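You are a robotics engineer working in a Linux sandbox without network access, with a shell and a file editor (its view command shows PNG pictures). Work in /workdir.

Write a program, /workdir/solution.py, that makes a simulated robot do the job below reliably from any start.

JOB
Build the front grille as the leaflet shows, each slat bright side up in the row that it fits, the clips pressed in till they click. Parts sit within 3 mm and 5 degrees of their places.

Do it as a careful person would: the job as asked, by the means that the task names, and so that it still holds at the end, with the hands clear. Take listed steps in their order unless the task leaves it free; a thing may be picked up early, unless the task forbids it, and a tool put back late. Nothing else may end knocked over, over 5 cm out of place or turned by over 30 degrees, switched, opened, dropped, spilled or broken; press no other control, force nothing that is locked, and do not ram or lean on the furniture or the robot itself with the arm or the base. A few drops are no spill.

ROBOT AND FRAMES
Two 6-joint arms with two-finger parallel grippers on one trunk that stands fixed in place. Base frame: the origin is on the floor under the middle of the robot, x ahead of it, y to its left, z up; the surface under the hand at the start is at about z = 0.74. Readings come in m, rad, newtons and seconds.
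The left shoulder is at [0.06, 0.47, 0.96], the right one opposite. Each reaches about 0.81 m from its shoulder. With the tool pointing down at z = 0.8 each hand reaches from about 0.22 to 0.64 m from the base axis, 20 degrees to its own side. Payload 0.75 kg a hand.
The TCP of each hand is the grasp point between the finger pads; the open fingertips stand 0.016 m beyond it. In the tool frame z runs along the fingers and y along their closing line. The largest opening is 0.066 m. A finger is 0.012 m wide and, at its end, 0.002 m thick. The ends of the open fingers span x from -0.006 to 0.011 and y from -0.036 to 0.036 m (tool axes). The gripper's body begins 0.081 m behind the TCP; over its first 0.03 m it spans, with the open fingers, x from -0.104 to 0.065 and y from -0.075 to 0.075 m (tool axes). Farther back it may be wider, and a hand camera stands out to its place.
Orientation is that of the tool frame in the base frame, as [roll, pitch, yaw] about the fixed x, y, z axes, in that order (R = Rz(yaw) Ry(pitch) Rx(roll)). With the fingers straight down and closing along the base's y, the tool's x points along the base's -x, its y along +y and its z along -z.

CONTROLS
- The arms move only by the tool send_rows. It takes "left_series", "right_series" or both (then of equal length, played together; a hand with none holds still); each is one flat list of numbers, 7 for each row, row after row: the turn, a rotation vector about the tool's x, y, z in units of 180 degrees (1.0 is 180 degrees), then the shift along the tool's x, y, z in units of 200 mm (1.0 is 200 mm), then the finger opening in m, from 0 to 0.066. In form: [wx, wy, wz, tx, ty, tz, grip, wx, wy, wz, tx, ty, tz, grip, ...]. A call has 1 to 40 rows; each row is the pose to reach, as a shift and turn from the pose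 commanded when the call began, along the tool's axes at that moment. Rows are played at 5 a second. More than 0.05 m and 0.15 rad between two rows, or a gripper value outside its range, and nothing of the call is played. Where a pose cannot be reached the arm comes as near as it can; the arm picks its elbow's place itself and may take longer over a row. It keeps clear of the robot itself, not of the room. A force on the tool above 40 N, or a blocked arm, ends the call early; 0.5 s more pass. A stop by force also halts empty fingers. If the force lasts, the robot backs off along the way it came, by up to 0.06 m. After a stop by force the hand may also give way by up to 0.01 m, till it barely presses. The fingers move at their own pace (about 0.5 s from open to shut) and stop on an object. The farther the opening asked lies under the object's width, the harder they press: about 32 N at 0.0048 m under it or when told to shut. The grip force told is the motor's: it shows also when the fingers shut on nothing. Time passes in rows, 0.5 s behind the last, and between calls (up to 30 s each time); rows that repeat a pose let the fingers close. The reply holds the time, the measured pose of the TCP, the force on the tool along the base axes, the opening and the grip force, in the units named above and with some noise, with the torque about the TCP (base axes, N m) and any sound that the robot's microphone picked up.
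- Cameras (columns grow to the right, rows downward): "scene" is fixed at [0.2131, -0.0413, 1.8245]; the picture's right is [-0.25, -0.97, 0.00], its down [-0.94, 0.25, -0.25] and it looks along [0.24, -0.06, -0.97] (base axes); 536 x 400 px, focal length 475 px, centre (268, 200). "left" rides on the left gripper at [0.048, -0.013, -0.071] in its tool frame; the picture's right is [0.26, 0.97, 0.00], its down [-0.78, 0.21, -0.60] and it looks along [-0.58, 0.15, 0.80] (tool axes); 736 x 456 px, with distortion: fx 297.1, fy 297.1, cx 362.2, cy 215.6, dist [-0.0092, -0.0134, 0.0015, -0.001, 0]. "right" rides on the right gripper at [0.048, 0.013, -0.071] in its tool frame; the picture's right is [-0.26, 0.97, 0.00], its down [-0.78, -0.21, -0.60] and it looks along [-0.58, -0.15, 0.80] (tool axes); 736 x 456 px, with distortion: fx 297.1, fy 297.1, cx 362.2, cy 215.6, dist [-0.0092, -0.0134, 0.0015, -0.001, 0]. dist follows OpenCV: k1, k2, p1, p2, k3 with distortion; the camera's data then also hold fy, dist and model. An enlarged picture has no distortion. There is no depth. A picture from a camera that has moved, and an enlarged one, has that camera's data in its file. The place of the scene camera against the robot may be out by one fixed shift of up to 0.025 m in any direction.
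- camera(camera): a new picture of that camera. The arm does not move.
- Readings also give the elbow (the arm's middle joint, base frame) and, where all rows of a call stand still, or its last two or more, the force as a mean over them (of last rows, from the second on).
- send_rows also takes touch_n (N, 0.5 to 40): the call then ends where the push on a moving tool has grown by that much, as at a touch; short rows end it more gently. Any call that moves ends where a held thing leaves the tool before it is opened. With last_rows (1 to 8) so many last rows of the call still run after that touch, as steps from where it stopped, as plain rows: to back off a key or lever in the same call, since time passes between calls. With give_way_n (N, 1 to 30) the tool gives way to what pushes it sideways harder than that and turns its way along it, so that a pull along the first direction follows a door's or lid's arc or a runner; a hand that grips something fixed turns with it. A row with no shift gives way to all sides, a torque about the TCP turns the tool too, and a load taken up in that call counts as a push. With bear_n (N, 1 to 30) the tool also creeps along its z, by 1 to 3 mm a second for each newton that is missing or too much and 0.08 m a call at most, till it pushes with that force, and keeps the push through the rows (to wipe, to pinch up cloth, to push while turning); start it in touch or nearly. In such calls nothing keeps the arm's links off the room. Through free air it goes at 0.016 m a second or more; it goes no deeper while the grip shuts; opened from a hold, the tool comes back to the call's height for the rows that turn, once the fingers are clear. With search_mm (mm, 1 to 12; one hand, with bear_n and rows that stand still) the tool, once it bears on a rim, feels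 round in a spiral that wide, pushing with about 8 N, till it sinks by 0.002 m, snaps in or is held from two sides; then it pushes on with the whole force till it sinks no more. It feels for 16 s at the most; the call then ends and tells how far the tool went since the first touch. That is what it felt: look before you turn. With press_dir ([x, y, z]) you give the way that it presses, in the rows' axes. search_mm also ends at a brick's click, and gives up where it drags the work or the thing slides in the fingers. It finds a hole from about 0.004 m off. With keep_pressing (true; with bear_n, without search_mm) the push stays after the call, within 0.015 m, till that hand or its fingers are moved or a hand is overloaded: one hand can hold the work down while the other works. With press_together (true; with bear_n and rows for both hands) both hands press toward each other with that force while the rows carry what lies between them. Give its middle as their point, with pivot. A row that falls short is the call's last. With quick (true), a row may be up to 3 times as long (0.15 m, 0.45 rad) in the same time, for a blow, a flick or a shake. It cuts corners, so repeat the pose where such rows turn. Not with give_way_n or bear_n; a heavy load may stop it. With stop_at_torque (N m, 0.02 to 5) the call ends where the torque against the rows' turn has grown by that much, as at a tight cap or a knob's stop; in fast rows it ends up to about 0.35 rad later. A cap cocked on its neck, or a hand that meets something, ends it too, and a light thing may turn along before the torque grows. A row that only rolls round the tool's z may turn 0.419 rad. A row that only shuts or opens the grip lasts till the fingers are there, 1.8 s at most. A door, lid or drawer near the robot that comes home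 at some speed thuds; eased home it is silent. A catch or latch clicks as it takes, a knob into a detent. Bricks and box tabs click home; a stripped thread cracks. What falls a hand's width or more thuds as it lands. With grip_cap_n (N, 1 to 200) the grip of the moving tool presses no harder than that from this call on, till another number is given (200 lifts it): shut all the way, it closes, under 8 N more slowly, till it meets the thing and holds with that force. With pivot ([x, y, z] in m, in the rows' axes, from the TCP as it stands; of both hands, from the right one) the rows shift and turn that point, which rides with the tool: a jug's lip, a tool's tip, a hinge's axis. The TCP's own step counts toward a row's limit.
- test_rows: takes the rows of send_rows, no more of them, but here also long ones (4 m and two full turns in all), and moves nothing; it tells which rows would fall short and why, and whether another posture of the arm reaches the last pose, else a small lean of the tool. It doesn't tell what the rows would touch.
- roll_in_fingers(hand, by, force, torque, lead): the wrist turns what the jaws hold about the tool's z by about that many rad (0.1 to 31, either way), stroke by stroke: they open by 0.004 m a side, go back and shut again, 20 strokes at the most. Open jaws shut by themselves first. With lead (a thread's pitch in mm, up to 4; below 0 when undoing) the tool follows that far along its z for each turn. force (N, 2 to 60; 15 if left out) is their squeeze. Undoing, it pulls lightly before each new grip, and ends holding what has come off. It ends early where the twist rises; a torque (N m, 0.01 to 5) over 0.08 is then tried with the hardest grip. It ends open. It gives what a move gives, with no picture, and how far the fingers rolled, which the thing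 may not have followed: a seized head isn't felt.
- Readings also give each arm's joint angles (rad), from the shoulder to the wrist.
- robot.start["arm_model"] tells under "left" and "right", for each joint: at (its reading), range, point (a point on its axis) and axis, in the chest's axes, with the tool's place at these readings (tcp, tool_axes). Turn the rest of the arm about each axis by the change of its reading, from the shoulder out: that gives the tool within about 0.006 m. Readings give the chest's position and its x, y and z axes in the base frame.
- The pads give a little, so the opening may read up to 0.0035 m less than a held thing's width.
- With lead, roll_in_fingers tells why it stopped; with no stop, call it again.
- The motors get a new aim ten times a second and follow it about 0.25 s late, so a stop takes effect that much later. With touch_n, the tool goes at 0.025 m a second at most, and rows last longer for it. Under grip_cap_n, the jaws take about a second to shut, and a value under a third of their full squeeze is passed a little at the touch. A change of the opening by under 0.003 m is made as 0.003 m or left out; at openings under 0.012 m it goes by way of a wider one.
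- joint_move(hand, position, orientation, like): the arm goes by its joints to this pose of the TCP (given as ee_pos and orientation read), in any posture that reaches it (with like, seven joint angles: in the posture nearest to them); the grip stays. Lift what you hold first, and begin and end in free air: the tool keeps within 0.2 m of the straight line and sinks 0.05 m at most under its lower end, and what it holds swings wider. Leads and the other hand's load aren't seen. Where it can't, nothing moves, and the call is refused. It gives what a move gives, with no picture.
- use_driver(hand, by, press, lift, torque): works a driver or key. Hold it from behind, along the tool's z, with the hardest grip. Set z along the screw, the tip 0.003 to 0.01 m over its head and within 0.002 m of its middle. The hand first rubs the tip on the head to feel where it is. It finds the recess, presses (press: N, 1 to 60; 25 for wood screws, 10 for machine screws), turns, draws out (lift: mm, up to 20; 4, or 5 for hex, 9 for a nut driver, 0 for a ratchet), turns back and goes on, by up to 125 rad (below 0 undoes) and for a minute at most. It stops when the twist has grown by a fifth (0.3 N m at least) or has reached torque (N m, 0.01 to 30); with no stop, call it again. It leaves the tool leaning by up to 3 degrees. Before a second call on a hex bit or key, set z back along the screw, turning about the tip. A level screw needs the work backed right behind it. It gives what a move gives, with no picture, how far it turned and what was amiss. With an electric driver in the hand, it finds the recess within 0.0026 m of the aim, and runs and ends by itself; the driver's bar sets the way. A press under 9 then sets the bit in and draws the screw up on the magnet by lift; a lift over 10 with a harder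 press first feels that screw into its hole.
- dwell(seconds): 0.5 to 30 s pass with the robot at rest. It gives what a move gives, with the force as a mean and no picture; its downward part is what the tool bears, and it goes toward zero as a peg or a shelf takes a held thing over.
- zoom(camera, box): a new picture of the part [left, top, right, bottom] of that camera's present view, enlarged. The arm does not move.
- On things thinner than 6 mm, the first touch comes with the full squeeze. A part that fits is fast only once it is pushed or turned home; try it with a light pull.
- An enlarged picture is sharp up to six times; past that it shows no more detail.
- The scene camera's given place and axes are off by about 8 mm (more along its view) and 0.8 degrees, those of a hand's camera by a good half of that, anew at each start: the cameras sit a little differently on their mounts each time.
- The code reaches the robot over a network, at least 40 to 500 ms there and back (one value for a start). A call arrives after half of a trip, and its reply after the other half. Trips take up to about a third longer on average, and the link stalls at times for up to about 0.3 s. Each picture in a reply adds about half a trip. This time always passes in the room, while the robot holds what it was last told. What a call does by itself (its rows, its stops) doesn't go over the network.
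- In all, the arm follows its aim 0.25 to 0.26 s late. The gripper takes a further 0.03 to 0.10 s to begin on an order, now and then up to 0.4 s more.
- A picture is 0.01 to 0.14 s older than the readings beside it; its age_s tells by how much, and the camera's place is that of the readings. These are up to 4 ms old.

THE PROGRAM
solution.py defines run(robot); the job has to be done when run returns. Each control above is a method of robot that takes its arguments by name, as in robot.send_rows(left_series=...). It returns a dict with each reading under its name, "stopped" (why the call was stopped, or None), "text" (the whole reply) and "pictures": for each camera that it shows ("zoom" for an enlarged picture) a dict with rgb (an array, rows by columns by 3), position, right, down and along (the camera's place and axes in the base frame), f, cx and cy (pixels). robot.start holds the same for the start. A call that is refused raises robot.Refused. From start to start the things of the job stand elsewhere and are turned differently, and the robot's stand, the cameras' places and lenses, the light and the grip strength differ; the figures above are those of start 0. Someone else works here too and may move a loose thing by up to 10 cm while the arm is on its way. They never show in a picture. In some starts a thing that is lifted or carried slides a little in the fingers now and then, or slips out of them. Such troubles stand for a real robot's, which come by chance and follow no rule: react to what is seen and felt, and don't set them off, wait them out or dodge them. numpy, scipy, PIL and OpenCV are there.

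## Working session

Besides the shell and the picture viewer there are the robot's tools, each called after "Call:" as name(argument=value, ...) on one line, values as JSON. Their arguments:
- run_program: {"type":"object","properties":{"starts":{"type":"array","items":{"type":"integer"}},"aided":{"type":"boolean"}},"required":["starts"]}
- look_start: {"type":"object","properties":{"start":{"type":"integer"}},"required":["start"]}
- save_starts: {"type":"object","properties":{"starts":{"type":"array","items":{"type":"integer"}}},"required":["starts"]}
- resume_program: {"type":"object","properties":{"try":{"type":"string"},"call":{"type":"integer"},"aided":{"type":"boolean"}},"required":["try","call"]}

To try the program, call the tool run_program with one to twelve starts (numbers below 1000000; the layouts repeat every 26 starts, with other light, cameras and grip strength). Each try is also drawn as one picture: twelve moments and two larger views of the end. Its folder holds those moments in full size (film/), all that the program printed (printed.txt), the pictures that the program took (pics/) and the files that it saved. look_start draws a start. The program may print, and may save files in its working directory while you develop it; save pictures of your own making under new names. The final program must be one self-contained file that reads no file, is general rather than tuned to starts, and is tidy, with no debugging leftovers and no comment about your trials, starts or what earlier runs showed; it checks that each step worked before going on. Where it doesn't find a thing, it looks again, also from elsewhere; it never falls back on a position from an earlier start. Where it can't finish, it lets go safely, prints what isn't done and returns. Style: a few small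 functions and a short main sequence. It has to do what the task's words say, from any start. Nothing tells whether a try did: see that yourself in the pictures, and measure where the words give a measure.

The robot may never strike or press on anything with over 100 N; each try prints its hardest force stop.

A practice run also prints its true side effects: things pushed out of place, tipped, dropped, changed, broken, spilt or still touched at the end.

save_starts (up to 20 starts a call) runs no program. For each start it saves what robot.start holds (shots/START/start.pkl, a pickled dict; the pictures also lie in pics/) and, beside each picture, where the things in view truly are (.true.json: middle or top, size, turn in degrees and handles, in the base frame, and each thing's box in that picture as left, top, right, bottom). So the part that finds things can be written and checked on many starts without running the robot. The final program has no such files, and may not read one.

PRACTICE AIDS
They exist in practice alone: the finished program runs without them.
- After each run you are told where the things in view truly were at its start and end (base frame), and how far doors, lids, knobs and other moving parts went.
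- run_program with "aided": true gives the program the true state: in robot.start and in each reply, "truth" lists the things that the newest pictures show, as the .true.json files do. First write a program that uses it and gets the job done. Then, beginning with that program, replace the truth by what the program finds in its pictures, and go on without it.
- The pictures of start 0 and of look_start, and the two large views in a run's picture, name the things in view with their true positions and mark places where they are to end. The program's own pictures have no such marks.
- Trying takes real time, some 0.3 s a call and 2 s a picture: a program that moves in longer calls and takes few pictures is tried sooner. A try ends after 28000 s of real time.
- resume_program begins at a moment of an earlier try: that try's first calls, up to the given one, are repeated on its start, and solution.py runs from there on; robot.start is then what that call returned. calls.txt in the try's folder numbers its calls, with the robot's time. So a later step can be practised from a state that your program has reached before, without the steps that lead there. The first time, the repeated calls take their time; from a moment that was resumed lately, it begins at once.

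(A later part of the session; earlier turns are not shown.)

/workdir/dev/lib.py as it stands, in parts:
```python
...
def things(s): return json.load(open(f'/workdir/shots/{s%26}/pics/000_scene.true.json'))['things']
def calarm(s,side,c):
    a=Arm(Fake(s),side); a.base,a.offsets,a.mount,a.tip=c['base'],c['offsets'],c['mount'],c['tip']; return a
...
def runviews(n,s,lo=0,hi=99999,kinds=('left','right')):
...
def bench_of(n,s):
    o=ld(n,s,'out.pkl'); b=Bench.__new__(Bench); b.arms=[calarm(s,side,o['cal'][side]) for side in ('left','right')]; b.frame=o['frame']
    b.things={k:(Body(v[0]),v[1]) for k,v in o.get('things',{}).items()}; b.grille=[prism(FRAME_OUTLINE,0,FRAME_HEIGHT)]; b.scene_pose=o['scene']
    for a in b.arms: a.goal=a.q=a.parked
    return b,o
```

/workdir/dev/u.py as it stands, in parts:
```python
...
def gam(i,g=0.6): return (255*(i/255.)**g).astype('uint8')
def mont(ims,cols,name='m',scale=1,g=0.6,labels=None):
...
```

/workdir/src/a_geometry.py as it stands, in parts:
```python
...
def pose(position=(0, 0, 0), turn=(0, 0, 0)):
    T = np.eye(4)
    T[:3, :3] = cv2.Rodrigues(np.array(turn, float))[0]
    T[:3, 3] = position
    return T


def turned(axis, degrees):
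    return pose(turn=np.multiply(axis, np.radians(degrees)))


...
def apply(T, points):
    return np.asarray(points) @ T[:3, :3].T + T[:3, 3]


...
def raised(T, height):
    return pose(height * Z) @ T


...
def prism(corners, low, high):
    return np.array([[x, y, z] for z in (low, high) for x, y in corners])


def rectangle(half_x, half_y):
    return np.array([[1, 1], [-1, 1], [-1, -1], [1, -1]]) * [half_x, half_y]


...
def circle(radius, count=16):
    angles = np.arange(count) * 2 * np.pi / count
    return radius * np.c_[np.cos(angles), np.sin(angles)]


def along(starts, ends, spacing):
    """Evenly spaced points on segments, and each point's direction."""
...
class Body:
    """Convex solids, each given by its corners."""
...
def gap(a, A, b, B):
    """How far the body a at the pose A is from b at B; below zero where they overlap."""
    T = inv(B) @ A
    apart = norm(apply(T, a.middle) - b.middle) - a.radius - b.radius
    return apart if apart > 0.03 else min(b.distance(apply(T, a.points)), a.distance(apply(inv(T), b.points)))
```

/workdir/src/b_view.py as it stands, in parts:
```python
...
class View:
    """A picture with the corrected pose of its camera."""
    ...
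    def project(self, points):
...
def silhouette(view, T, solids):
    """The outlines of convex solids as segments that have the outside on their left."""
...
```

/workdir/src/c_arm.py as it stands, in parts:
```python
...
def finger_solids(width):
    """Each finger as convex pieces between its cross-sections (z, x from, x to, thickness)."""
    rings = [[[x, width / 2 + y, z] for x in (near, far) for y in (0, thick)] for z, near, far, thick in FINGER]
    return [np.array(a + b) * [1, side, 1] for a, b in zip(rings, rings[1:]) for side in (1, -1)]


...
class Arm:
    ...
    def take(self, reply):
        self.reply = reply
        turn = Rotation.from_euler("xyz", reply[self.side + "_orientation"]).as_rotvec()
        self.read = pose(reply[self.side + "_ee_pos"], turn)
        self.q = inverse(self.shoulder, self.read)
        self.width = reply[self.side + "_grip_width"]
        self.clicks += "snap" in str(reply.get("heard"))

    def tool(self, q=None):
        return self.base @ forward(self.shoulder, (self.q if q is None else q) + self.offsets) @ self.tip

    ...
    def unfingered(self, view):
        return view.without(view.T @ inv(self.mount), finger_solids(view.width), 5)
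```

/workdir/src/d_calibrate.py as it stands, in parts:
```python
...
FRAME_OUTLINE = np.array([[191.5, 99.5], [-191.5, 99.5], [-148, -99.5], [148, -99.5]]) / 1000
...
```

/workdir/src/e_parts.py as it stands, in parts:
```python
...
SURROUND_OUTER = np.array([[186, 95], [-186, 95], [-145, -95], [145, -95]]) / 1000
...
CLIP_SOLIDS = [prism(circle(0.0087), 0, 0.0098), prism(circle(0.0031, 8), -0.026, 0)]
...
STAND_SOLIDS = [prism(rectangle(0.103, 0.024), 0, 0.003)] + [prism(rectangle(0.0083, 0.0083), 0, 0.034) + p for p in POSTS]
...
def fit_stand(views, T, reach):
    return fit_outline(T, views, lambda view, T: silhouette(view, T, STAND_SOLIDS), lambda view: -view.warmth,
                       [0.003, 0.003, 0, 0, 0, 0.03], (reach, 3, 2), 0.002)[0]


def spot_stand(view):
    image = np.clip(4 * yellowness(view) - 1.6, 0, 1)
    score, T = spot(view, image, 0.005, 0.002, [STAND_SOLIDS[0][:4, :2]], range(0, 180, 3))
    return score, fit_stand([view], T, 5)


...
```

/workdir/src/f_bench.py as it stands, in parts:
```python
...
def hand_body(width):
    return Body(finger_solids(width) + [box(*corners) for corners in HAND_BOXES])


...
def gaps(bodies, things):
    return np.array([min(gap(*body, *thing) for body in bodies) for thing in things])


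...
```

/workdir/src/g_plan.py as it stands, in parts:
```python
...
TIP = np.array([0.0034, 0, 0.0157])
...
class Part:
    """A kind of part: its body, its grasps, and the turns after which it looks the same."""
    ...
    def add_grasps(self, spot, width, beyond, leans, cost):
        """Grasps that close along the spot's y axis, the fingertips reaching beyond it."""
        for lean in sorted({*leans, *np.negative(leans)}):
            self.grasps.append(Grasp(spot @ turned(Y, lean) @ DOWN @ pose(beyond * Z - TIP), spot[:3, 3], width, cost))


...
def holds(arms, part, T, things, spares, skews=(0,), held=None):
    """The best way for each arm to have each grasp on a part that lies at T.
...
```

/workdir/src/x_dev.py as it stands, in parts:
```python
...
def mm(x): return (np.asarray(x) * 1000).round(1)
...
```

```bash
cd /workdir && cat dev/sm.py dev/lg.sh; python3 dev/sm.py 35
```

```text
# sm.py run [starts]: short summary of full runs
import sys,glob,re,pickle,os
n=int(sys.argv[1]); dirs=sorted(glob.glob('/workdir/runs/%03d_start*'%n),key=lambda d:int(d.split('start')[1]))
for d in dirs:
    s=int(d.split('start')[1])
    if sys.argv[2:] and str(s) not in sys.argv[2:]: continue
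    out=[]
    for l in open(d+'/log.txt'):
        w=l.split(None,1)
        if len(w)<2: continue
        if w[1].startswith('====='):
            m=w[1].split(); out.append('| %s%s@%s'%(m[1][0]+m[2][0] if m[1]!='the' else 'S',"'"*int(m[-1]),w[0]))
        elif w[1].startswith('TROUBLE'): out.append('T(%s)'%w[1][8:45].strip())
        elif w[1].startswith('STOP'): out.append('STOP(%s)'%re.sub(r'.*?\): ','',w[1])[:32].strip())
        elif w[1].startswith('frame moved'): out.append('FRAME MOVED')
        elif w[1].startswith('cannot'): out.append('nolook')
        elif w[1].startswith('plan'): out.append('p%.0f/%d'%(float(w[1].split()[1]),w[1].count(';')-2))
        elif w[1].startswith('press'): out.append('click' if w[1].strip().endswith('1') else 'NOCLICK')
        elif 'Error' in l: out.append(l.strip())
    print(s,s%26,' '.join(out)); print('   ',open(d+'/printed.txt').read().strip()[-200:])
#!/bin/bash
# lg.sh run start [pattern of lines to drop] [from call] [to call]
grep -v '^ \|^$' /workdir/runs/$(printf %03d $1)_start$2/log.txt | awk -v a=${4:-0} -v b=${5:-99999} '$1>=a && $1<=b' | grep -Ev " (${3:-zzz})" | tr -s ' ' | sed 's/\[ /[/g; s/ \]/]/g' | cut -c1-230
26 0 | S@89 p0/0 p0/0 | c1@131 p1/0 p0/0 click | c2@205 p4/0 p2/0 click | c3@273 p14/1 p10/1 T(the clip is askew in the fingers) | c3'@326 p24/1 p9/1 p7/0 click | c4@411 p10/1 p8/1 p0/0 click
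    
27 1 | S@88 p0/0 p0/0 | c1@130 p1/0 T(the stand came up with the clip) | c1'@163 p3/0 p1/0 click | c2@238 p1/0 T(the fingers did not get hold of the p) | c2'@267 p3/0 T(the fingers did not get hold of the p) | c2''@296 p4/0 p1/0 click | c3@365 p4/0 p1/0 click | c4@433 p31/2 T(the fingers did not get hold of the p) | c4'@474 p32/2 T(the fingers did not get hold of the p) | c4''@515 p28/2 T(the fingers did not get hold of the p) | c4'''@550 p47/2 T(the clip is askew in the fingers)
    NOT DONE clip 4 is not in place
30 4 | S@88 p0/0 p0/0 | c1@131 p1/0 p0/0 click | c2@201 p25/1 T(the fingers did not get hold of the p) | c2'@230 p26/1 T(the fingers did not get hold of the p) | c2''@259 p30/1 T(the fingers did not get hold of the p) | c2'''@285 p31/1 T(the fingers did not get hold of the p)
    NOT DONE clip 2 is not in place
32 6 | S@89 p0/0 p0/0 | c1@132 p3/0 T(the fingers did not get hold of the p) | c1'@161 p5/0 p1/0 click | c2@232 p10/1 p8/1 p0/0 click | c3@318 p26/0 T(the clip is askew in the fingers) | c3'@352 p4/0 T(the fingers did not get hold of the p) | c3''@378 p4/0 T(the fingers did not get hold of the p) | c3'''@404 p6/0 T(the fingers did not get hold of the p)
    NOT DONE clip 3 is not in place
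36 10 | S@88 p1/0 p1/0 | c1@134 p8/0 p3/0 p3/0 p3/0 click | c2@239 p3/0 p1/0 click | c3@309 p12/1 p8/1 p0/0 p0/0 click | c4@409 p23/2 p16/2 p8/1 p1/0 click
    
44 18 | S@88 p1/0 p1/0 | c1@132 p3/0 p1/0 click | c2@203 p3/0 p2/0 click | c3@277 p34/1 T(the fingers did not get hold of the p) | c3'@304 p36/1 T(the fingers did not get hold of the p) | c3''@331 p41/1 T(the fingers did not get hold of the p) | c3'''@360 p45/1 T(the fingers did not get hold of the p)
    NOT DONE clip 3 is not in place
```

```bash
cd /workdir && for a in "27 238 296" "27 433 600" "30 201 311"; do set -- $a; echo "== $1"; dev/lg.sh 35 $1 'around|things|travel|frame |surround|SEATED' $2 $3; done
```

```text
== 27
238 ===== clip 2 0
252 clip 1.0 0.91 [574.2 -102.1 33.5] [0. 0. 1.]
252 clip 0.77 0.61 [579.6 -58.3 13.4] [0.95 0.21 0.22]
252 clip 0.61 0.29 [564.6 -62.1 20.] [-0.04 0.05 -1.]
252 plan 1.4 r [0. 0. 4.] 24 c0.7 0.029; r [0. 0. 4.] 24 c0.7 0.026;
255 confirm 1.0 [-0.4 0.1 -0.2]
259 settle [-2.2 -1.5 -3.3 -8.2 7.6 -0.9]
261 short 3.5
264 make good [-1.5 -0.5 -5.1] [-1.2 -0.1 -4.9]
265 TROUBLE the fingers did not get hold of the part
267 ===== clip 2 1
281 clip 1.0 0.91 [574.2 -102.1 33.5] [0. 0. 1.]
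281 clip 0.78 0.61 [579.5 -58.3 13.5] [0.95 0.21 0.23]
281 clip 0.62 0.27 [564.7 -61.6 19.5] [-0.04 0.06 -1.]
281 plan 2.8 r [0. 0. 3.] 11 c2.6 0.029; r [0. 0. 3.] 11 c0.2 0.026;
284 confirm 1.0 [0.2 0.2 -0.]
288 settle [-0.2 -0.2 -0.7 -1.5 1.4 -0.3]
290 short 2.7
293 make good [-0.8 -0.4 -3.9] [-2.4 -1.4 -4.5]
294 TROUBLE the fingers did not get hold of the part
296 ===== clip 2 2
== 27
433 ===== clip 4 0
447 clip 1.0 0.11 [173.4 -533.2 24.3] [-0.2 -0.98 0.07]
447 clip 1.0 0.09 [173.4 -523.6 26.6] [0.1 0.98 0.15]
447 clip 1.0 0.11 [177. -545.6 29.5] [-0.14 -0.98 0.16]
447 clip 1.0 0.11 [182.1 -508. 35.5] [0. 0. 1.]
447 clip 1.0 0.1 [182.6 -557.7 36.1] [0. 0. 1.]
447 clip 1.0 0.08 [182.4 -541.9 35.9] [0. 0. 1.]
447 clip 1.0 0.09 [182.9 -525.4 36.7] [0. 0. 1.]
447 clip 0.73 0.15 [184.8 -494.7 39.4] [0. 0. 1.]
457 clip 0.83 0.67 [578.3 -59.4 13.4] [0.96 0.21 0.2]
457 plan 30.9 r [0. 2.5 -9.] 90 c14.9 0.05; l [3.8 0. -10.6] 122 c0.0 None; r [0. 0. 2.] 0 c0.0 None; r [0. 0. 2.] 0 c0.0 0.026;
460 confirm 0.6 [0.5 0.1 0.1]
464 settle [-0.6 -0.3 -1.6 -3.4 3.2 -1.9]
466 short 2.6
469 make good [-2.9 -1.8 -5.4] [-0.3 0.3 -1.8]
470 closed right 9.1 38.0 [-1.4 -5.6 8. 17.9 -4.7 -0.2]
472 TROUBLE the fingers did not get hold of the part
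474 ===== clip 4 1
488 clip 1.0 0.1 [174.2 -521.8 25.6] [-0.22 0.97 0.06]
488 clip 1.0 0.13 [177.4 -543.5 30.1] [-0.13 -0.98 0.17]
488 clip 1.0 0.12 [179. -510.4 31.9] [0. 0. 1.]
488 clip 1.0 0.09 [180.5 -535.1 33.9] [0. 0. 1.]
488 clip 1.0 0.09 [183. -555.8 37.1] [0. 0. 1.]
488 clip 0.86 0.14 [180.5 -496.1 34.3] [0. 0. 1.]
498 clip 0.86 0.66 [569.6 -60.3 13.5] [0.96 0.21 0.2]
498 plan 32.0 r [0. 2.5 -9.] 90 c16.0 0.045; l [3.8 0. -10.6] 122 c0.0 None; r [0. 0. 2.] 0 c0.0 None; r [0. 0. 2.] 0 c0.0 0.026;
501 confirm 0.69 [0.1 0.2 0.]
505 settle [-0.5 -0.2 0.1 0.1 1.7 -0.8]
507 short 2.3
510 make good [-1.3 -0.9 -3.4] [1.3 0.2 -1.9]
511 closed right 9.1 38.0 [0.6 -3.1 8.7 3.5 0.4 1.1]
513 TROUBLE the fingers did not get hold of the part
515 ===== clip 4 2
529 clip 1.0 0.12 [175.5 -524.2 27.2] [-0.22 0.97 0.06]
529 clip 1.0 0.12 [177.1 -545.2 29.5] [-0.13 -0.97 0.19]
529 clip 1.0 0.09 [180.9 -516.6 34.4] [0. 0. 1.]
529 clip 1.0 0.1 [182.2 -555.9 35.7] [0. 0. 1.]
529 clip 1.0 0.09 [182.7 -540.1 36.7] [0. 0. 1.]
529 clip 0.84 0.15 [183.9 -500.6 38.6] [0. 0. 1.]
538 clip 0.89 0.68 [556. -63.9 13.4] [0.97 0.13 0.22]
538 clip 0.66 0.24 [541.9 -62.7 9.5] [-0.95 0.23 -0.2]
538 plan 28.2 r [-4.5 0. -13.] 89 c8.0 0.019; l [0. 2.5 -9.] 90 c0.0 None; r [0. 0. 3.] 11 c0.0 None; r [0. 0. 3.] 11 c0.2 0.026;
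541 confirm 0.76 [-0. 0.1 0.]
545 settle [-3.6 1.1 -6.8 -2.6 11. 5.9]
547 short 26.2
548 TROUBLE the fingers did not get hold of the part
550 ===== clip 4 3
564 clip 1.0 0.09 [175.7 -527.9 27.2] [-0.19 -0.98 0.1]
564 clip 1.0 0.09 [173.3 -521.4 27.3] [0.09 0.99 0.11]
564 clip 1.0 0.12 [177.2 -543.1 29.7] [-0.17 -0.98 0.12]
564 clip 1.0 0.14 [180.4 -499.8 34.2] [0. 0. 1.]
564 clip 1.0 0.1 [182.5 -555. 36.6] [0. 0. 1.]
564 clip 1.0 0.09 [181.9 -537.4 35.9] [0. 0. 1.]
564 clip 1.0 0.09 [182.8 -521.4 37.5] [0. 0. 1.]
573 clip 0.91 0.66 [553.3 -67. 14.1] [0.97 0.07 0.23]
573 clip 0.71 0.26 [539.5 -64.5 10.6] [-0.95 0.28 -0.12]
573 plan 47.4 r [4. 0. 5.] 90 c31.4 0.031; l [-3.8 0. -10.6] 122 c0.0 None; r [0. 0. 2.] 0 c0.0 None; r [0. 0. 2.] 0 c0.0 0.026;
576 confirm 0.6 [-0.2 0.3 -0.1]
580 settle [0.1 1.7 1.5 1.1 -0.4 3.4]
581 short 1.8
584 make good [0.3 -1.7 -0.7] [0. -1.8 -0.3]
585 closed right 17.9 17.0 [-0. -0.9 -0.1 3.2 2.8 2.4]
587 stand 0.65 0.15
587 TROUBLE the clip is askew in the fingers
== 30
201 ===== clip 2 0
215 clip 0.95 0.74 [609. -126.8 13.6] [0.95 -0.21 0.24]
215 plan 25.1 r [0. 2.5 -9.] 90 c16.4 0.05; l [0. 0. 4.] 24 c0.0 None; l [0. 0. 4.] 24 c0.7 0.026;
218 confirm 0.71 [0.5 -0.1 0.1]
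222 settle [-1.8 0.3 -0.8 3.5 -2.5 0.4]
224 short 4.9
227 make good [-0.8 1.1 -3.8] [-0.8 1.2 -3.8]
228 TROUBLE the fingers did not get hold of the part
230 ===== clip 2 1
244 clip 0.95 0.71 [609.1 -126.7 13.4] [0.95 -0.21 0.23]
244 plan 26.3 r [0. 2.5 -9.] 90 c17.6 0.05; l [0. 0. 4.] 24 c0.0 None; l [0. 0. 4.] 24 c0.7 0.026;
247 confirm 0.74 [0.7 -0.1 0.1]
251 settle [1.5 1.2 2.7 0.8 -9.2 -0.]
253 short 4.6
256 make good [-1. 2.5 -4.7] [-1.1 0.4 -6.]
257 TROUBLE the fingers did not get hold of the part
259 ===== clip 2 2
273 clip 0.95 0.75 [609. -127. 14.1] [0.95 -0.21 0.24]
273 plan 29.6 r [2.8 0. -17.8] 113 c20.9 0.014; l [0. 0. 4.] 24 c0.0 None; l [0. 0. 4.] 24 c0.7 0.026;
276 confirm 0.9 [-0.3 0.1 -0.4]
280 settle [-0.7 -0.7 -0.3 -3. 4.2 -1.5]
282 short 9.1
283 TROUBLE the fingers did not get hold of the part
285 ===== clip 2 3
299 clip 0.95 0.73 [610.9 -125.9 13.4] [0.94 -0.22 0.25]
299 plan 31.3 r [2.8 0. -17.8] 113 c22.6 0.014; l [0. 0. 4.] 24 c0.0 None; l [0. 0. 4.] 24 c0.7 0.026;
302 confirm 0.9 [-0.1 0.2 -0.1]
306 settle [0.8 1.3 0.7 3.4 -7.7 1.3]
308 short 10.5
309 TROUBLE the fingers did not get hold of the part
```

```bash
cd /workdir && for a in "32 132 161" "32 318 430" "44 277 400"; do set -- $a; echo "== $1"; dev/lg.sh 35 $1 'around|things|travel|frame |surround|SEATED' $2 $3; done
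```

```text
== 32
132 ===== clip 1 0
146 clip 1.0 1.0 [606.9 -48.1 33.6] [0. 0. 1.]
146 plan 3.0 r [0. 0. 4.7] 33 c1.7 0.029; r [0. 0. 4.7] 33 c1.3 0.026;
149 confirm 1.0 [-0.1 -0.3 -0.2]
153 settle [-1.1 0.2 -1.4 -5.2 4.7 1.6]
155 short 2.4
158 make good [-0.9 0.7 -3.6] [-1. -0.9 -4.9]
159 TROUBLE the fingers did not get hold of the part
161 ===== clip 1 1
== 32
318 ===== clip 3 0
333 clip 0.97 0.56 [583.1 28.6 8.5] [-0.92 0.39 0.01]
333 plan 25.5 l [-3.2 0. 2.6] 52 c20.5 0.026; l [-3.2 0. 2.6] 52 c5.0 0.026;
337 confirm 0.76 [0.4 -0.3 0.5]
341 settle [0.1 -0.4 0.2 0.5 -0.5 1.3]
342 short 0.8
343 make good [-0.4 0.2 0.2] [-0.4 0.2 0.2]
344 closed left 17.8 17.0 [0.3 -0.2 -0.5 2.1 -2. 1.]
346 stand 1.0 0.0
346 TROUBLE the clip is askew in the fingers
352 ===== clip 3 1
366 clip 0.99 0.7 [604.8 284.1 8.7] [-0.94 -0.24 0.25]
366 clip 0.68 0.23 [612.1 291.5 5.3] [0.92 0.23 -0.33]
366 clip 0.61 0.19 [545.7 290.6 15.1] [0.99 0.12 0.06]
366 plan 3.6 l [0. 0. 4.7] 33 c2.3 0.029; l [0. 0. 4.7] 33 c1.3 0.026;
369 confirm 0.88 [0.3 -0.2 0.1]
373 settle [0.7 -0.8 0.7 -2.2 -5.6 2.2]
375 short 8.0
376 TROUBLE the fingers did not get hold of the part
378 ===== clip 3 2
392 clip 0.99 0.71 [605. 283.9 8.4] [-0.94 -0.24 0.26]
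392 clip 0.68 0.22 [612.8 291.4 4.7] [0.92 0.22 -0.32]
392 clip 0.63 0.29 [544.4 287.1 13.3] [1. -0.03 -0.05]
392 plan 4.5 l [0. 0. 4.7] 33 c3.2 0.029; l [0. 0. 4.7] 33 c1.3 0.026;
395 confirm 0.88 [0.3 0.3 0.1]
399 settle [1.7 1.2 0.5 2.4 -3.7 2.6]
401 short 7.5
402 TROUBLE the fingers did not get hold of the part
404 ===== clip 3 3
418 clip 0.99 0.69 [604.8 283.9 8.9] [-0.94 -0.24 0.25]
418 clip 0.68 0.23 [612. 291.3 5.6] [0.92 0.22 -0.34]
418 plan 5.9 l [0. 0. 4.] 24 c4.8 0.029; l [0. 0. 4.] 24 c1.1 0.026;
421 confirm 0.83 [-0.2 -0. -0.2]
425 settle [-0.5 0.5 -1.3 8.2 6.5 -1.6]
427 short 7.4
428 TROUBLE the fingers did not get hold of the part
== 44
277 ===== clip 3 0
292 clip 0.77 0.7 [580.3 28.6 13.] [0.97 -0.13 0.2]
292 plan 33.5 r [2.9 0. -18.3] 103 c25.5 0.019; l [0. 0. 2.] 0 c0.0 None; l [0. 0. 2.] 0 c0.0 0.026;
295 confirm 0.57 [0. -0.6 -0.1]
299 settle [-0. 1.2 2.4 1.6 -7.9 3.9]
301 short 6.5
302 TROUBLE the fingers did not get hold of the part
304 ===== clip 3 1
319 clip 0.73 0.65 [590.1 33.4 13.2] [0.97 -0.1 0.23]
319 plan 36.5 r [2.9 0. -18.3] 103 c28.5 0.019; l [0. 0. 2.] 0 c0.0 None; l [0. 0. 2.] 0 c0.0 0.026;
322 confirm 0.67 [-0.2 0.1 -0.1]
326 settle [0.1 -1.2 0.6 6. 1.7 2.2]
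328 short 7.0
329 TROUBLE the fingers did not get hold of the part
331 ===== clip 3 2
347 clip 0.78 0.68 [599.7 39.6 13.6] [0.97 -0.01 0.24]
347 plan 40.7 l [0. 2.5 -9.] 90 c31.4 0.057; r [0. 0. 4.7] 33 c0.0 None; r [0. 0. 4.7] 33 c1.3 0.026;
351 confirm 0.71 [0.2 0.7 -0.3]
355 settle [0.2 0.3 0.1 -6.1 -2.7 0.3]
357 short 6.8
358 TROUBLE the fingers did not get hold of the part
360 ===== clip 3 3
376 clip 0.78 0.68 [600.8 38.8 13.6] [0.97 -0. 0.25]
376 plan 45.4 r [3. 0. -19.] 90 c37.4 0.018; l [0. 0. 2.] 0 c0.0 None; l [0. 0. 2.] 0 c0.0 0.026;
379 confirm 0.83 [0. -0.4 -0.1]
383 settle [-0.8 1.4 0.1 1.6 4.9 -3.1]
385 short 7.3
386 TROUBLE the fingers did not get hold of the part
```

```bash
cd /workdir && cat dev/c5.py dev/lib.py dev/c1.py; ls runs/035_start30/pics | tail -30
```

```text
from lib import *
ims=[]
for s,c0,c1 in ((27,320,328),(26,446,454),(39,220,228),(44,505,513)):
    V,o=runviews(33,s,c0-16,c0); V=V[-4:]; Sv,_=runviews(33,s,c0-25,c0,kinds=('scene',))
    q=[v.pic for v in Sv[-4:]]; a,b,c,d=(x['rgb'] for x in q); scene=View(dict(q[0],rgb=np.vstack([np.hstack([a,b]),np.hstack([c,d])])),o['scene'])
    _,S=spot_stand(scene); W=[calarm(s,v.side,o['cal'][v.side]).unfingered(v) for v in V]
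    S2,share=fit_outline(S,W,lambda view,T:silhouette(view,T,STAND_SOLIDS),lambda view:-view.warmth,[0.003,0.003,0,0,0,0.03],(9,4,3,3),0.002)
    T=next(x[2] for x in o['confirm'] if x[0]==c0); side=V[-1].side; arm=calarm(s,side,o['cal'][side])
    print(s,'stand',round(share,2),mm(step_to(S,S2)[[0,1,5]]),'clip in stand',mm((inv(S2)@T)[:3,3]),(inv(S2)@T)[:3,2].round(2))
    for c in range(c0+4,c1+1):
        arm.take(o['log'][c-1][2]); H=hand_body(round(arm.width,3)); tool=arm.tool()
        print('  ',c,mm(apply(tool,TIP)-[0,0,TABLE]),mm(arm.width),'gaps old/new stand, clip, table, grille',mm([gap(H,tool,Body(STAND_SOLIDS),S),gap(H,tool,Body(STAND_SOLIDS),S2),gap(H,tool,Body(CLIP_SOLIDS),T),gap(H,tool,TABLE_TOP,np.eye(4)),gap(H,tool,Body([prism(FRAME_OUTLINE,0,0.029),prism(SURROUND_OUTER,0,0.039)]),o['frame'])]),arm.reply[side+'_wrist_force'])
    print('   tool z',tool[:3,2].round(2),'x',tool[:3,0].round(2),arm.q.round(2))
    v=V[-1]; im=draw(v,S2,lambda view,T:silhouette(view,T,STAND_SOLIDS),spacing=0.002); im=draw(v,tool,lambda view,T:silhouette(view,T,finger_solids(arm.width)[:2]),im,(255,0,0),0.002)
    u=np.int32(v.project(T[:3,3])); ims.append(cv2.resize(np.pad(im,((150,150),(150,150),(0,0)))[u[1]+50:u[1]+250,u[0]+50:u[0]+250],None,fx=1.8,fy=1.8))
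mont(ims,4,g=1)
import glob,json,pickle,time,sys,os
for f in sorted(glob.glob('/workdir/src/[a-w]_*.py')): exec(compile(open(f).read(),f,'exec'))
exec(open('/workdir/src/x_dev.py').read())
from u import mont,gam,rd,ld
def pic(f):
    p=json.load(open(f)); p['rgb']=cv2.imread(f[:-4]+'png')[...,::-1].copy()
    for k in ('position','right','down','along','dist'):
        if k in p: p[k]=np.array(p[k],float)
    return p
def pics(n,s,kind='*'): return [pic(f) for f in sorted(glob.glob(rd(n,s)+f'/pics/*_{kind}.json')) if 'true' not in f]
class Fake:
    def __init__(s,start): s.start=pickle.load(open(f'/workdir/shots/{start%26}/start.pkl','rb')); s.queue=[]
    def camera(s,camera): return {'pictures':{camera:s.queue.pop(0)}}
    def zoom(s,camera,box): return {'pictures':{'zoom':s.queue.pop(0)}}
def asview(arm,p): arm.robot.queue=[p]; return arm.look()
def draw(view,T,outline,im=None,col=(0,255,0),spacing=0.004):
    im=gam(np.nan_to_num(view.rgb)).copy() if im is None else im
    P,_=along(*outline(view,T),spacing)
    for u in view.project(apply(T,P)):
        if abs(u).max()<5000: cv2.circle(im,(int(round(u[0])),int(round(u[1]))),1,col,-1)
    return im
def stitched(o):
    t=o['tiles']; p=dict(t[0]); p['rgb']=np.vstack([np.hstack([t[0]['rgb'],t[1]['rgb']]),np.hstack([t[2]['rgb'],t[3]['rgb']])]); return p
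def survey(s): return ld(15 if s<12 else 16,s,'out.pkl')
def things(s): return json.load(open(f'/workdir/shots/{s%26}/pics/000_scene.true.json'))['things']
def calarm(s,side,c):
    a=Arm(Fake(s),side); a.base,a.offsets,a.mount,a.tip=c['base'],c['offsets'],c['mount'],c['tip']; return a
def runarm(n,s,side,c):
    f=Fake(s); f.start['pictures'][side]=pics(n,s,side)[0]; a=Arm(f,side); a.base,a.offsets,a.mount,a.tip=c['base'],c['offsets'],c['mount'],c['tip']; return a
def runviews(n,s,lo=0,hi=99999,kinds=('left','right')):
    "calibrated hand views of a run, by call number"
    o=ld(n,s,'out.pkl'); files=sorted((f for f in glob.glob(rd(n,s)+'/pics/*.json') if 'true' not in f),key=lambda f:int(os.path.basename(f).split('_')[0]))
    calls=[(i+1,e) for i,e in enumerate(o['log']) if e[0] in('camera','zoom')]; files=files[len(files)-len(calls):]; out=[]
    for (c,e),f in zip(calls,files):
        side=e[1]['camera']
        if lo<=c<=hi and side in kinds:
            p=pic(f)
            if side=='scene': v=View(p,o['scene'])
            else:
                a=calarm(s,side,o['cal'][side]); a.given_mount=o['given'][side] if 'given' in o else a.given_mount
                a.take(next(x[2] for x in o['log'][c-1::-1] if side+'_grip_width' in x[2])); v=asview(a,p); v.tool=v.T@inv(a.mount)
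            v.call,v.side,v.pic=c,side,p; out.append(v)
    return out,o
def rect(v,T,lo,hi,z,cell):
    return np.nan_to_num(v.sample(v.rgb,v.project(apply(T,grid(lo,hi,z,cell)))))[::-1]
def bench_of(n,s):
    o=ld(n,s,'out.pkl'); b=Bench.__new__(Bench); b.arms=[calarm(s,side,o['cal'][side]) for side in ('left','right')]; b.frame=o['frame']
    b.things={k:(Body(v[0]),v[1]) for k,v in o.get('things',{}).items()}; b.grille=[prism(FRAME_OUTLINE,0,FRAME_HEIGHT)]; b.scene_pose=o['scene']
    for a in b.arms: a.goal=a.q=a.parked
    return b,o
from lib import *
ims=[];lab=[]
for s in map(int,sys.argv[2:]):
    V,o=runviews(int(sys.argv[1]),s)
    for c,solids,T,seen in o['confirm']:
        if len(solids)!=2: continue
        v=next(v for v in V if v.call==c); u=np.int32(v.project(T[:3,3])); k=2
        im=np.pad(gam(v.rgb),((99,99),(99,99),(0,0)))[u[1]+44:u[1]+154,u[0]+44:u[0]+154]; im=cv2.resize(im,None,fx=k,fy=k,interpolation=cv2.INTER_CUBIC)
        for P,col in ((T,(0,255,0)),(seen,(255,0,0))):
            for p in v.project(apply(P,along(*silhouette(v,P,solids),0.002)[0])):
                cv2.circle(im,tuple(np.int32((p-u+55.5)*k)),1,col,-1)
        ims.append(im); lab.append('%d %d %s'%(s,c,mm((seen-T)[:3,3]).round().astype(int)))
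mont(ims,7,g=1,labels=lab)
301_zoom.json
301_zoom.png
302_zoom.json
302_zoom.png
303_zoom.json
303_zoom.png
306_right.json
306_right.png
309_right.json
309_right.png
312_right.json
312_right.png
316_right.json
316_right.png
327_zoom.json
327_zoom.png
328_zoom.json
328_zoom.png
329_zoom.json
329_zoom.png
330_zoom.json
330_zoom.png
334_right.json
334_right.png
337_right.json
337_right.png
340_right.json
340_right.png
343_right.json
343_right.png
```

```bash
cd /workdir/dev && cat > c7.py <<'EOF'
# c7.py run "[(start,confirm call,last call)]": where the hand stood at a blocked grasp
from lib import *
n=int(sys.argv[1]); ims=[]
for s,c0,c1 in eval(sys.argv[2]):
    V,o=runviews(n,s,c0-16,c0); V=V[-4:]; Sv,_=runviews(n,s,c0-35,c0,kinds=('scene',))
    q=[v.pic for v in Sv[-4:]]; a,b,c,d=(x['rgb'] for x in q); scene=View(dict(q[0],rgb=np.vstack([np.hstack([a,b]),np.hstack([c,d])])),o['scene'])
    _,S=spot_stand(scene); W=[calarm(s,v.side,o['cal'][v.side]).unfingered(v) for v in V]
    S2=fit_stand(W,S,9)
    T=next(x[3] for x in o['confirm'] if x[0]==c0); side=V[-1].side; arm=calarm(s,side,o['cal'][side])
    print(s,'clip in stand',mm((inv(S2)@T)[:3,3]),(inv(S2)@T)[:3,2].round(2))
    for c in range(c0+4,c1+1):
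        arm.take(o['log'][c-1][2]); H=hand_body(round(arm.width,3)); tool=arm.tool()
        print('  ',c,mm(apply(inv(S2)@tool,TIP)),mm(arm.width),'gaps posts, plate5, clip, grille',mm([gap(H,tool,Body(STAND_SOLIDS[1:]),S2),gap(H,tool,Body([prism(rectangle(0.103,0.024),0,0.005)]),S2),gap(H,tool,Body(CLIP_SOLIDS),T),gap(H,tool,Body([prism(FRAME_OUTLINE,0,0.029),prism(SURROUND_OUTER,0,0.039)]),o['frame'])]),arm.reply[side+'_wrist_force'])
    print('   tool in stand z',(inv(S2)@tool)[:3,2].round(2),'y',(inv(S2)@tool)[:3,1].round(2),arm.q.round(2))
    for v in (V[0],V[-1]):
        u=np.int32(v.project(T[:3,3])); k=3; im=np.pad(gam(v.rgb),((150,150),(150,150),(0,0)))[u[1]+90:u[1]+210,u[0]+90:u[0]+210]; im=cv2.resize(im,None,fx=k,fy=k,interpolation=cv2.INTER_CUBIC)
        for P,solids,col in ((S2,STAND_SOLIDS,(0,255,0)),(T,CLIP_SOLIDS,(0,255,255)),(tool,finger_solids(arm.width)[:2],(255,0,0))):
            for p in v.project(apply(P,along(*silhouette(v,P,solids),0.0015)[0])): cv2.circle(im,tuple(np.int32((p-u+60.5)*k)),1,col,-1)
        ims.append(im)
mont(ims,4,g=1)
EOF
python3 c7.py 35 "[(30,218,224),(30,276,282),(44,295,301),(44,351,357),(44,379,385),(27,460,469),(27,541,547)]"
```

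```text
30 clip in stand [  7.8 -11.6  13.7] [ 0.09 -0.97  0.24]
   222 [ 8.5 -5.1 32.2] 49.6 gaps posts, plate5, clip, grille [ 9.8 16.5 13.3 22.9] [-4.1, -2.9, 2.9]
   223 [ 9.4 -5.7 14.4] 49.6 gaps posts, plate5, clip, grille [ 9.5  0.3  4.4 12.9] [-7.2, -3.9, 6.0]
   224 [ 9.  -4.6 20. ] 49.6 gaps posts, plate5, clip, grille [10.6  6.   4.2 17.2] [10.8, 4.9, -4.6]
   tool in stand z [ 0.52 -0.16 -0.84] y [ 0.09 -0.97  0.24] [0.51 0.9  1.24 0.5  0.53 1.88]
30 clip in stand [  7.7 -10.7  13.8] [ 0.1  -0.97  0.24]
   280 [ 7.   5.4 29.1] 13.7 gaps posts, plate5, clip, grille [ 1.  20.1 11.5 15.3] [0.3, 1.2, 0.8]
   281 [ 7.3  4.7 15.9] 12.9 gaps posts, plate5, clip, grille [-1.4  7.9  3.2  5.9] [-11.1, -9.1, 9.2]
   282 [ 5.3  6.5 18.7] 13.7 gaps posts, plate5, clip, grille [-0.5 10.8  4.3  9.3] [8.2, 9.1, -4.3]
   tool in stand z [ 0.06 -0.6  -0.8 ] y [1.   0.09 0.  ] [ 0.77  0.99  1.07 -0.72  0.85  1.44]
44 clip in stand [-10.7 -11.7  12.9] [-0.33 -0.92  0.2 ]
   299 [-4.7  4.6 26.4] 18.7 gaps posts, plate5, clip, grille [-2.6 13.8  9.6 17.2] [-10.9, -9.6, 3.0]
   300 [-3.3  1.3 13.4] 18.7 gaps posts, plate5, clip, grille [-4.8  0.7  2.5  1.9] [-1.0, -0.8, 4.4]
   301 [-4.6  4.9 15.1] 18.7 gaps posts, plate5, clip, grille [-2.6  2.4  3.8  5.1] [11.8, 11.0, -5.3]
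   tool in stand z [ 0.33 -0.53 -0.78] y [ 0.85 -0.2   0.49] [0.73 1.11 0.86 0.06 0.53 0.88]
44 clip in stand [ -8.8 -11.4  13.3] [-0.31 -0.92  0.24]
   355 [-7.5 -4.  31.3] 57.0 gaps posts, plate5, clip, grille [10.6 14.  14.8 12.7] [-7.1, 6.3, 2.3]
   356 [-9.8 -4.9 16.3] 56.8 gaps posts, plate5, clip, grille [3.6 0.4 8.5 3.8] [-7.9, 8.7, 9.2]
   357 [-7.7 -4.5 17. ] 57.0 gaps posts, plate5, clip, grille [4.6 1.1 9.8 4.1] [7.6, -8.8, -6.7]
   tool in stand z [-0.56 -0.47 -0.69] y [ 0.43 -0.87  0.24] [-0.72  1.1   0.93  0.37  0.36 -0.16]
44 clip in stand [ -9.3 -11.   13.5] [-0.3  -0.92  0.25]
   383 [-4.1  4.2 28.5] 17.9 gaps posts, plate5, clip, grille [ 0.4 13.7  8.4  9.7] [-9.2, -6.7, 2.9]
   384 [-3.8  1.2 14. ] 17.7 gaps posts, plate5, clip, grille [-1.1  0.1  0.1  2. ] [-10.3, -7.5, 5.8]
   385 [-4.5  3.5 19.1] 17.9 gaps posts, plate5, clip, grille [-0.2  5.2  2.   4. ] [11.4, 10.3, -5.2]
   tool in stand z [ 0.33 -0.65 -0.68] y [ 0.6  -0.41  0.69] [0.7  1.14 0.85 0.19 0.36 1.04]
27 clip in stand [ 15.6 -11.8  13.5] [ 0.07 -0.98  0.2 ]
   464 [15.9 -4.2 32.9] 49.8 gaps posts, plate5, clip, grille [11.  18.3 11.7 13.3] [-8.9, -6.1, 1.1]
   465 [15.7 -3.7 11.9] 49.8 gaps posts, plate5, clip, grille [11.   0.   6.9  3.7] [-7.3, -6.0, 5.0]
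   466 [14.8 -1.7 12. ] 49.8 gaps posts, plate5, clip, grille [12.2  0.5  4.9  3.9] [-0.9, -0.4, -4.0]
   467 [15.8 -3.4 16.2] 49.8 gaps posts, plate5, clip, grille [11.7  4.5  6.6  6.6] [-3.3, -2.5, -2.5]
   468 [17.1 -6.7 17.4] 49.8 gaps posts, plate5, clip, grille [8.7 5.3 3.  8.2] [10.7, 7.1, -2.4]
   469 [15.3 -3.7 13.7] 49.8 gaps posts, plate5, clip, grille [11.8  1.9  6.8  5.1] [-2.2, -2.0, -2.3]
   tool in stand z [ 0.27 -0.18 -0.94] y [ 0.07 -0.98  0.2 ] [0.62 1.12 0.73 0.18 1.02 1.86]
27 clip in stand [12.9  1.5 13.5] [ 0.14 -0.96  0.22]
   545 [10.2  9.2 35. ] 19.4 gaps posts, plate5, clip, grille [ 1.5 25.7 14.2 13.4] [-9.5, -10.5, 10.6]
   546 [15.9  5.5 32.7] 18.6 gaps posts, plate5, clip, grille [-1.1 24.2 10.7 15.2] [-8.5, -8.4, 25.7]
   547 [13.1 10.9 34. ] 19.8 gaps posts, plate5, clip, grille [ 1.1 24.5 13.5 12.5] [6.2, 7.6, -2.4]
   tool in stand z [ 0.04 -0.23 -0.97] y [-0.99 -0.14 -0.01] [ 0.75  1.07  0.74 -0.15  1.15 -2.49]
```

View /workdir/tmp/m.png

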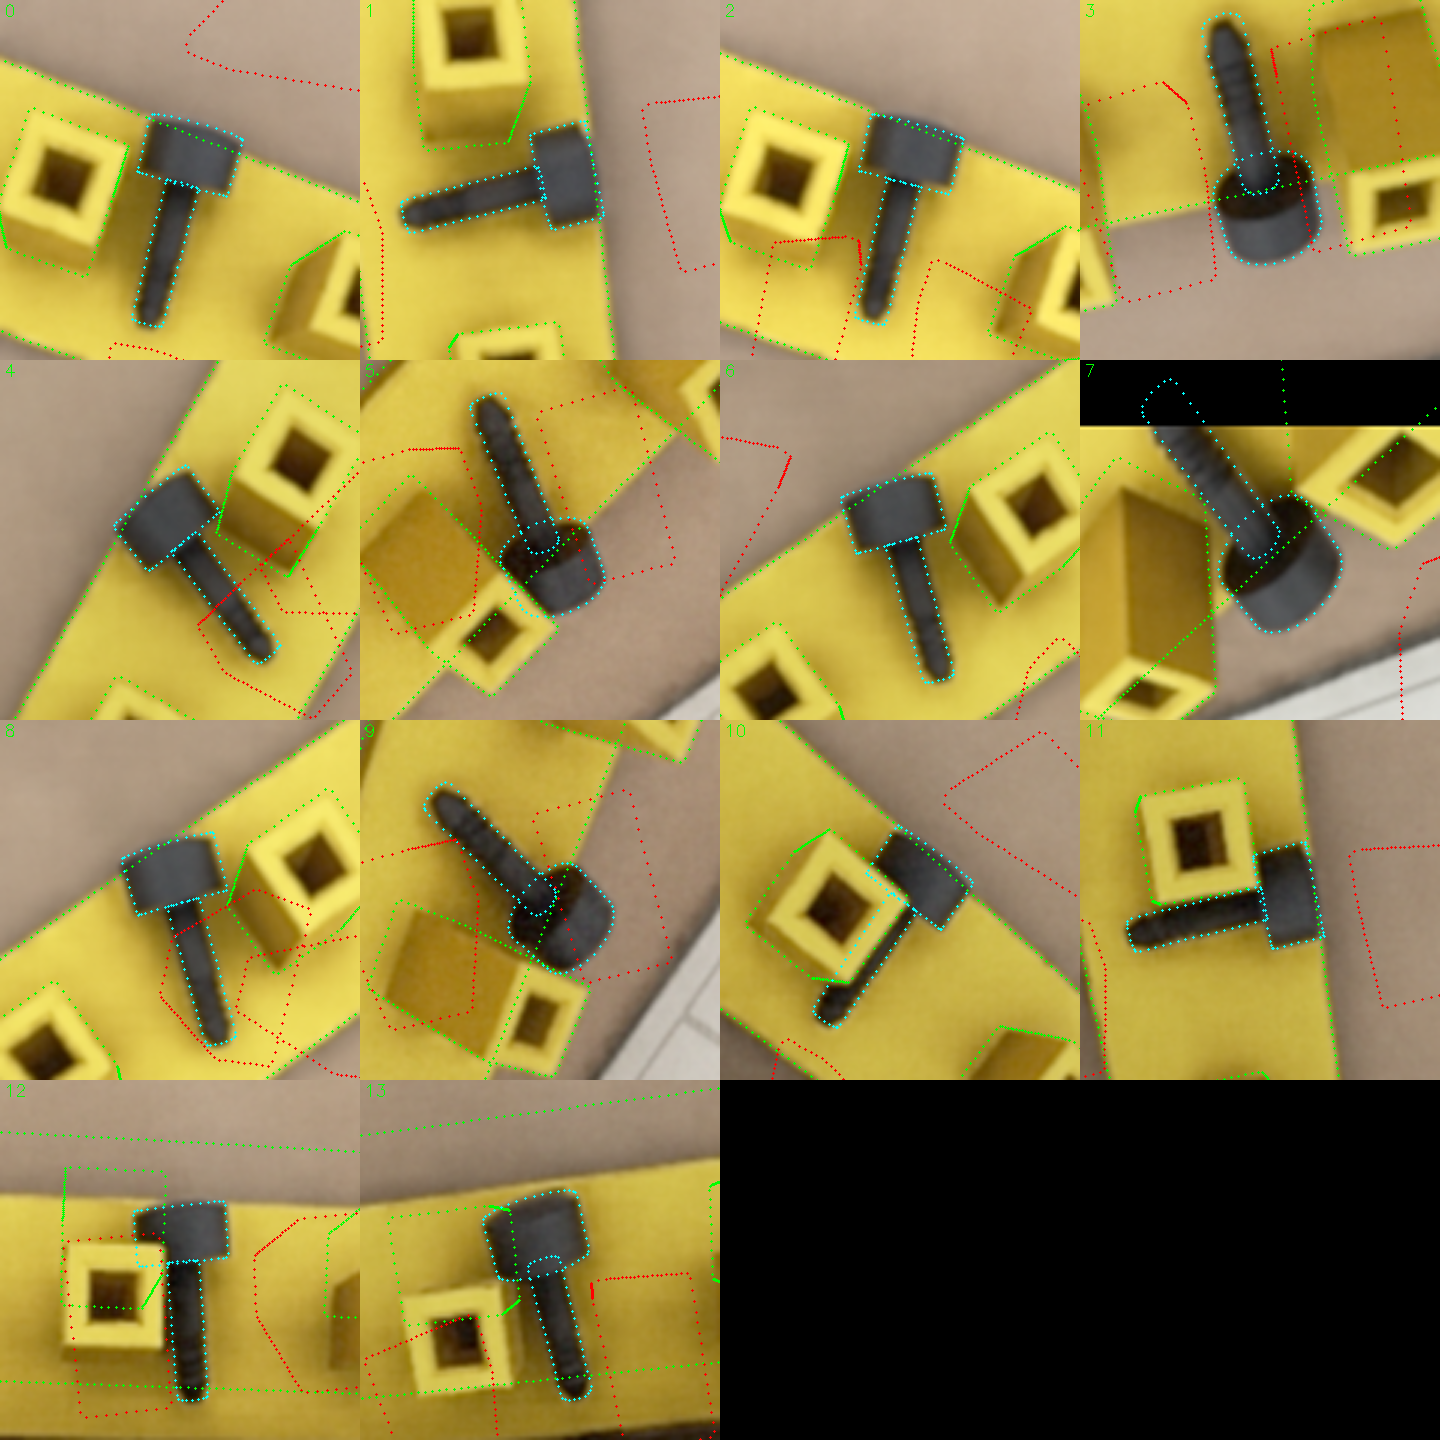

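```bash
cd /workdir/dev && cat e5.py ed.py; ls
```

```text
from lib import *
part=clip_part(); rng=np.random.default_rng(int(sys.argv[1])); R=[]
for s in map(int,sys.argv[2:]):
    b,o=bench_of(31,s); S=b.things['stand'][1]
    grille=Body([prism(FRAME_OUTLINE,0,0.029),prism(SURROUND_OUTER,0,0.036)]),b.frame; fx=[grille,*b.things.values()]
    n=0
    while n<14:
        x,y,d=rng.uniform(-0.1,0.1),rng.uniform(-0.045,0.045),rng.uniform(0,360)
        T=S@pose([x,y,0.0125 if abs(y)<0.024 else 0.0095])@turned(Z,d)@turned(Y,77)@pose(-0.005*Z)
        if gaps([(part.body,raised(T,0.0035))],fx).min()<0: continue
        n+=1; out=[]
        for sk in ((0,),(15,-15),(30,-30),(45,-45)):
            out.append(min((h.cost for h in holds(b.arms,part,T,fx,[0.012,0.007],sk)),default=45)-sk[0]/3)
        R.append([s,*T[:2,3],*out])
pickle.dump(R,open('/tmp/e5_%s.pkl'%sys.argv[1],'wb'))
import glob
def path(f): return glob.glob('/workdir/src/'+f+'*')[0]
def sub(f,a,b,n=1):
    s=open(path(f)).read(); assert s.count(a)>=1,(f,a); open(path(f),'w').write(s.replace(a,b) if n==0 else s.replace(a,b,n))
def cut(f,a,b,new):
    s=open(path(f)).read(); i=s.index(a); j=s.index(b,i) if b else len(s); open(path(f),'w').write(s[:i]+new+s[j:])
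aims.py
base0.py
c1.py
c2.py
c3.py
c4.py
c5.py
c6.py
c7.py
cal.pkl
cal2.pkl
cal3.pkl
cam0.py
d32.pkl
e1.py
e2.py
e3.py
e4.py
e5.py
ed.py
fing0.py
kin0.py
kin1.py
kin2.py
lat0.py
lg.sh
lib.py
loc0.py
mkres.py
p1.py
p2.py
p3.py
p4.py
p5.py
p6.py
q1.py
q10.py
q11.py
q2.py
q3.py
q4.py
q5.py
q6.py
q7.py
q8.py
q9.py
r1.py
r2.py
r3.py
r4.py
r5.py
s0.py
s1.py
s10.py
s2.py
s3.py
s4.py
s5.py
s6.py
s7.py
s8.py
s9.py
sm.py
t1.py
t2.py
t3.py
u.py
v1.py
v2.py
```

```bash
cd /workdir/dev && cat > e6.py <<'EOF'
from lib import *
rng=np.random.default_rng(int(sys.argv[1])); R=[]
def one(k):
    p=Part(CLIP_SOLIDS, range(0, 360, 15), 0.028, (0.0014, 0.0014))
    if k=='rim':
        for lean in (0, 12, 24, 33): p.add_grasps(pose((0.002 + 0.005 * np.sin(np.radians(lean))) * Z), 0.017, 0, [lean], 0)
        p.add_grasps(pose(0.005 * Z), 0.017, 0.004, (42, 53, 65, 77, 90, 103, 113, 122), 1)
    if k=='shank':
        p.add_grasps(pose(-0.013 * Z), 0.0066, 0.0045, (77, 90, 103, 113, 122, 140, 160, 180), 0)
        p.add_grasps(pose(-0.019 * Z), 0.0066, 0.003, (45, 60, 68, 90, 103, 113, 122), 3)
    if k=='axial': p.add_grasps(pose(-0.009 * Z) @ turned(X, 90), 0.038, 0.0025, [0], 0)
    if k.startswith('face'):
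        for roll in {'face':(90,),'faceT':(76,104)}[k]: p.add_grasps(pose(0.005 * Z) @ turned(X, roll), 0.0098, -0.004, [0], 0)
    return p
P={k:one(k) for k in ('rim','shank','axial','face','faceT')}
for s in map(int,sys.argv[2:]):
    b,o=bench_of(31,s); S=b.things['stand'][1]
    grille=Body([prism(FRAME_OUTLINE,0,0.029),prism(SURROUND_OUTER,0,0.036)]),b.frame; fx=[grille,*b.things.values()]
    n=0
    while n<10:
        x,y,d=rng.uniform(-0.1,0.1),rng.uniform(-0.04,0.04),rng.uniform(0,360)
        T=S@pose([x,y,0.0125 if abs(y)<0.024 else 0.0095])@turned(Z,d)@turned(Y,77)@pose(-0.005*Z)
        if gaps([(P['rim'].body,raised(T,0.0035))],fx).min()<0: continue
        n+=1; out=[]
        for k,sk in (('rim',(0,)),('shank',(0,)),('axial',(0,)),('face',(0,)),('faceT',(0,)),('face',(15,-15)),('face',(30,-30)),('shank',(15,-15,30,-30))):
            out.append(min((h.cost for h in holds(b.arms,P[k],T,fx,[0.012,0.007],sk)),default=45))
        R.append([s,x,y,*T[:3,2],*out])
pickle.dump(R,open('/tmp/e6_%s.pkl'%sys.argv[1],'wb'))
EOF
ls ../runs | grep ^031 | tr '\n' ' '; (time python3 e6.py 1 0 1 4 6 8 10 &  python3 e6.py 2 11 12 13 14 18 21; wait) 2>&1 | tail -8
```

```text
031_start26 031_start27 031_start30 031_start32 031_start34 031_start36 031_start37 031_start38 031_start39 031_start40 031_start41 031_start42   File "/workdir/dev/u.py", line 18, in ld
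    def ld(n,s,name='log.pkl'): return pickle.load(open(rd(n,s)+'/'+name,'rb'))
                                                   ~~~~^^^^^^^^^^^^^^^^^^^^^^^
FileNotFoundError: [Errno 2] No such file or directory: '/workdir/runs/031_start0/out.pkl'

real	0m0.563s
user	0m0.475s
sys	0m0.050s
```

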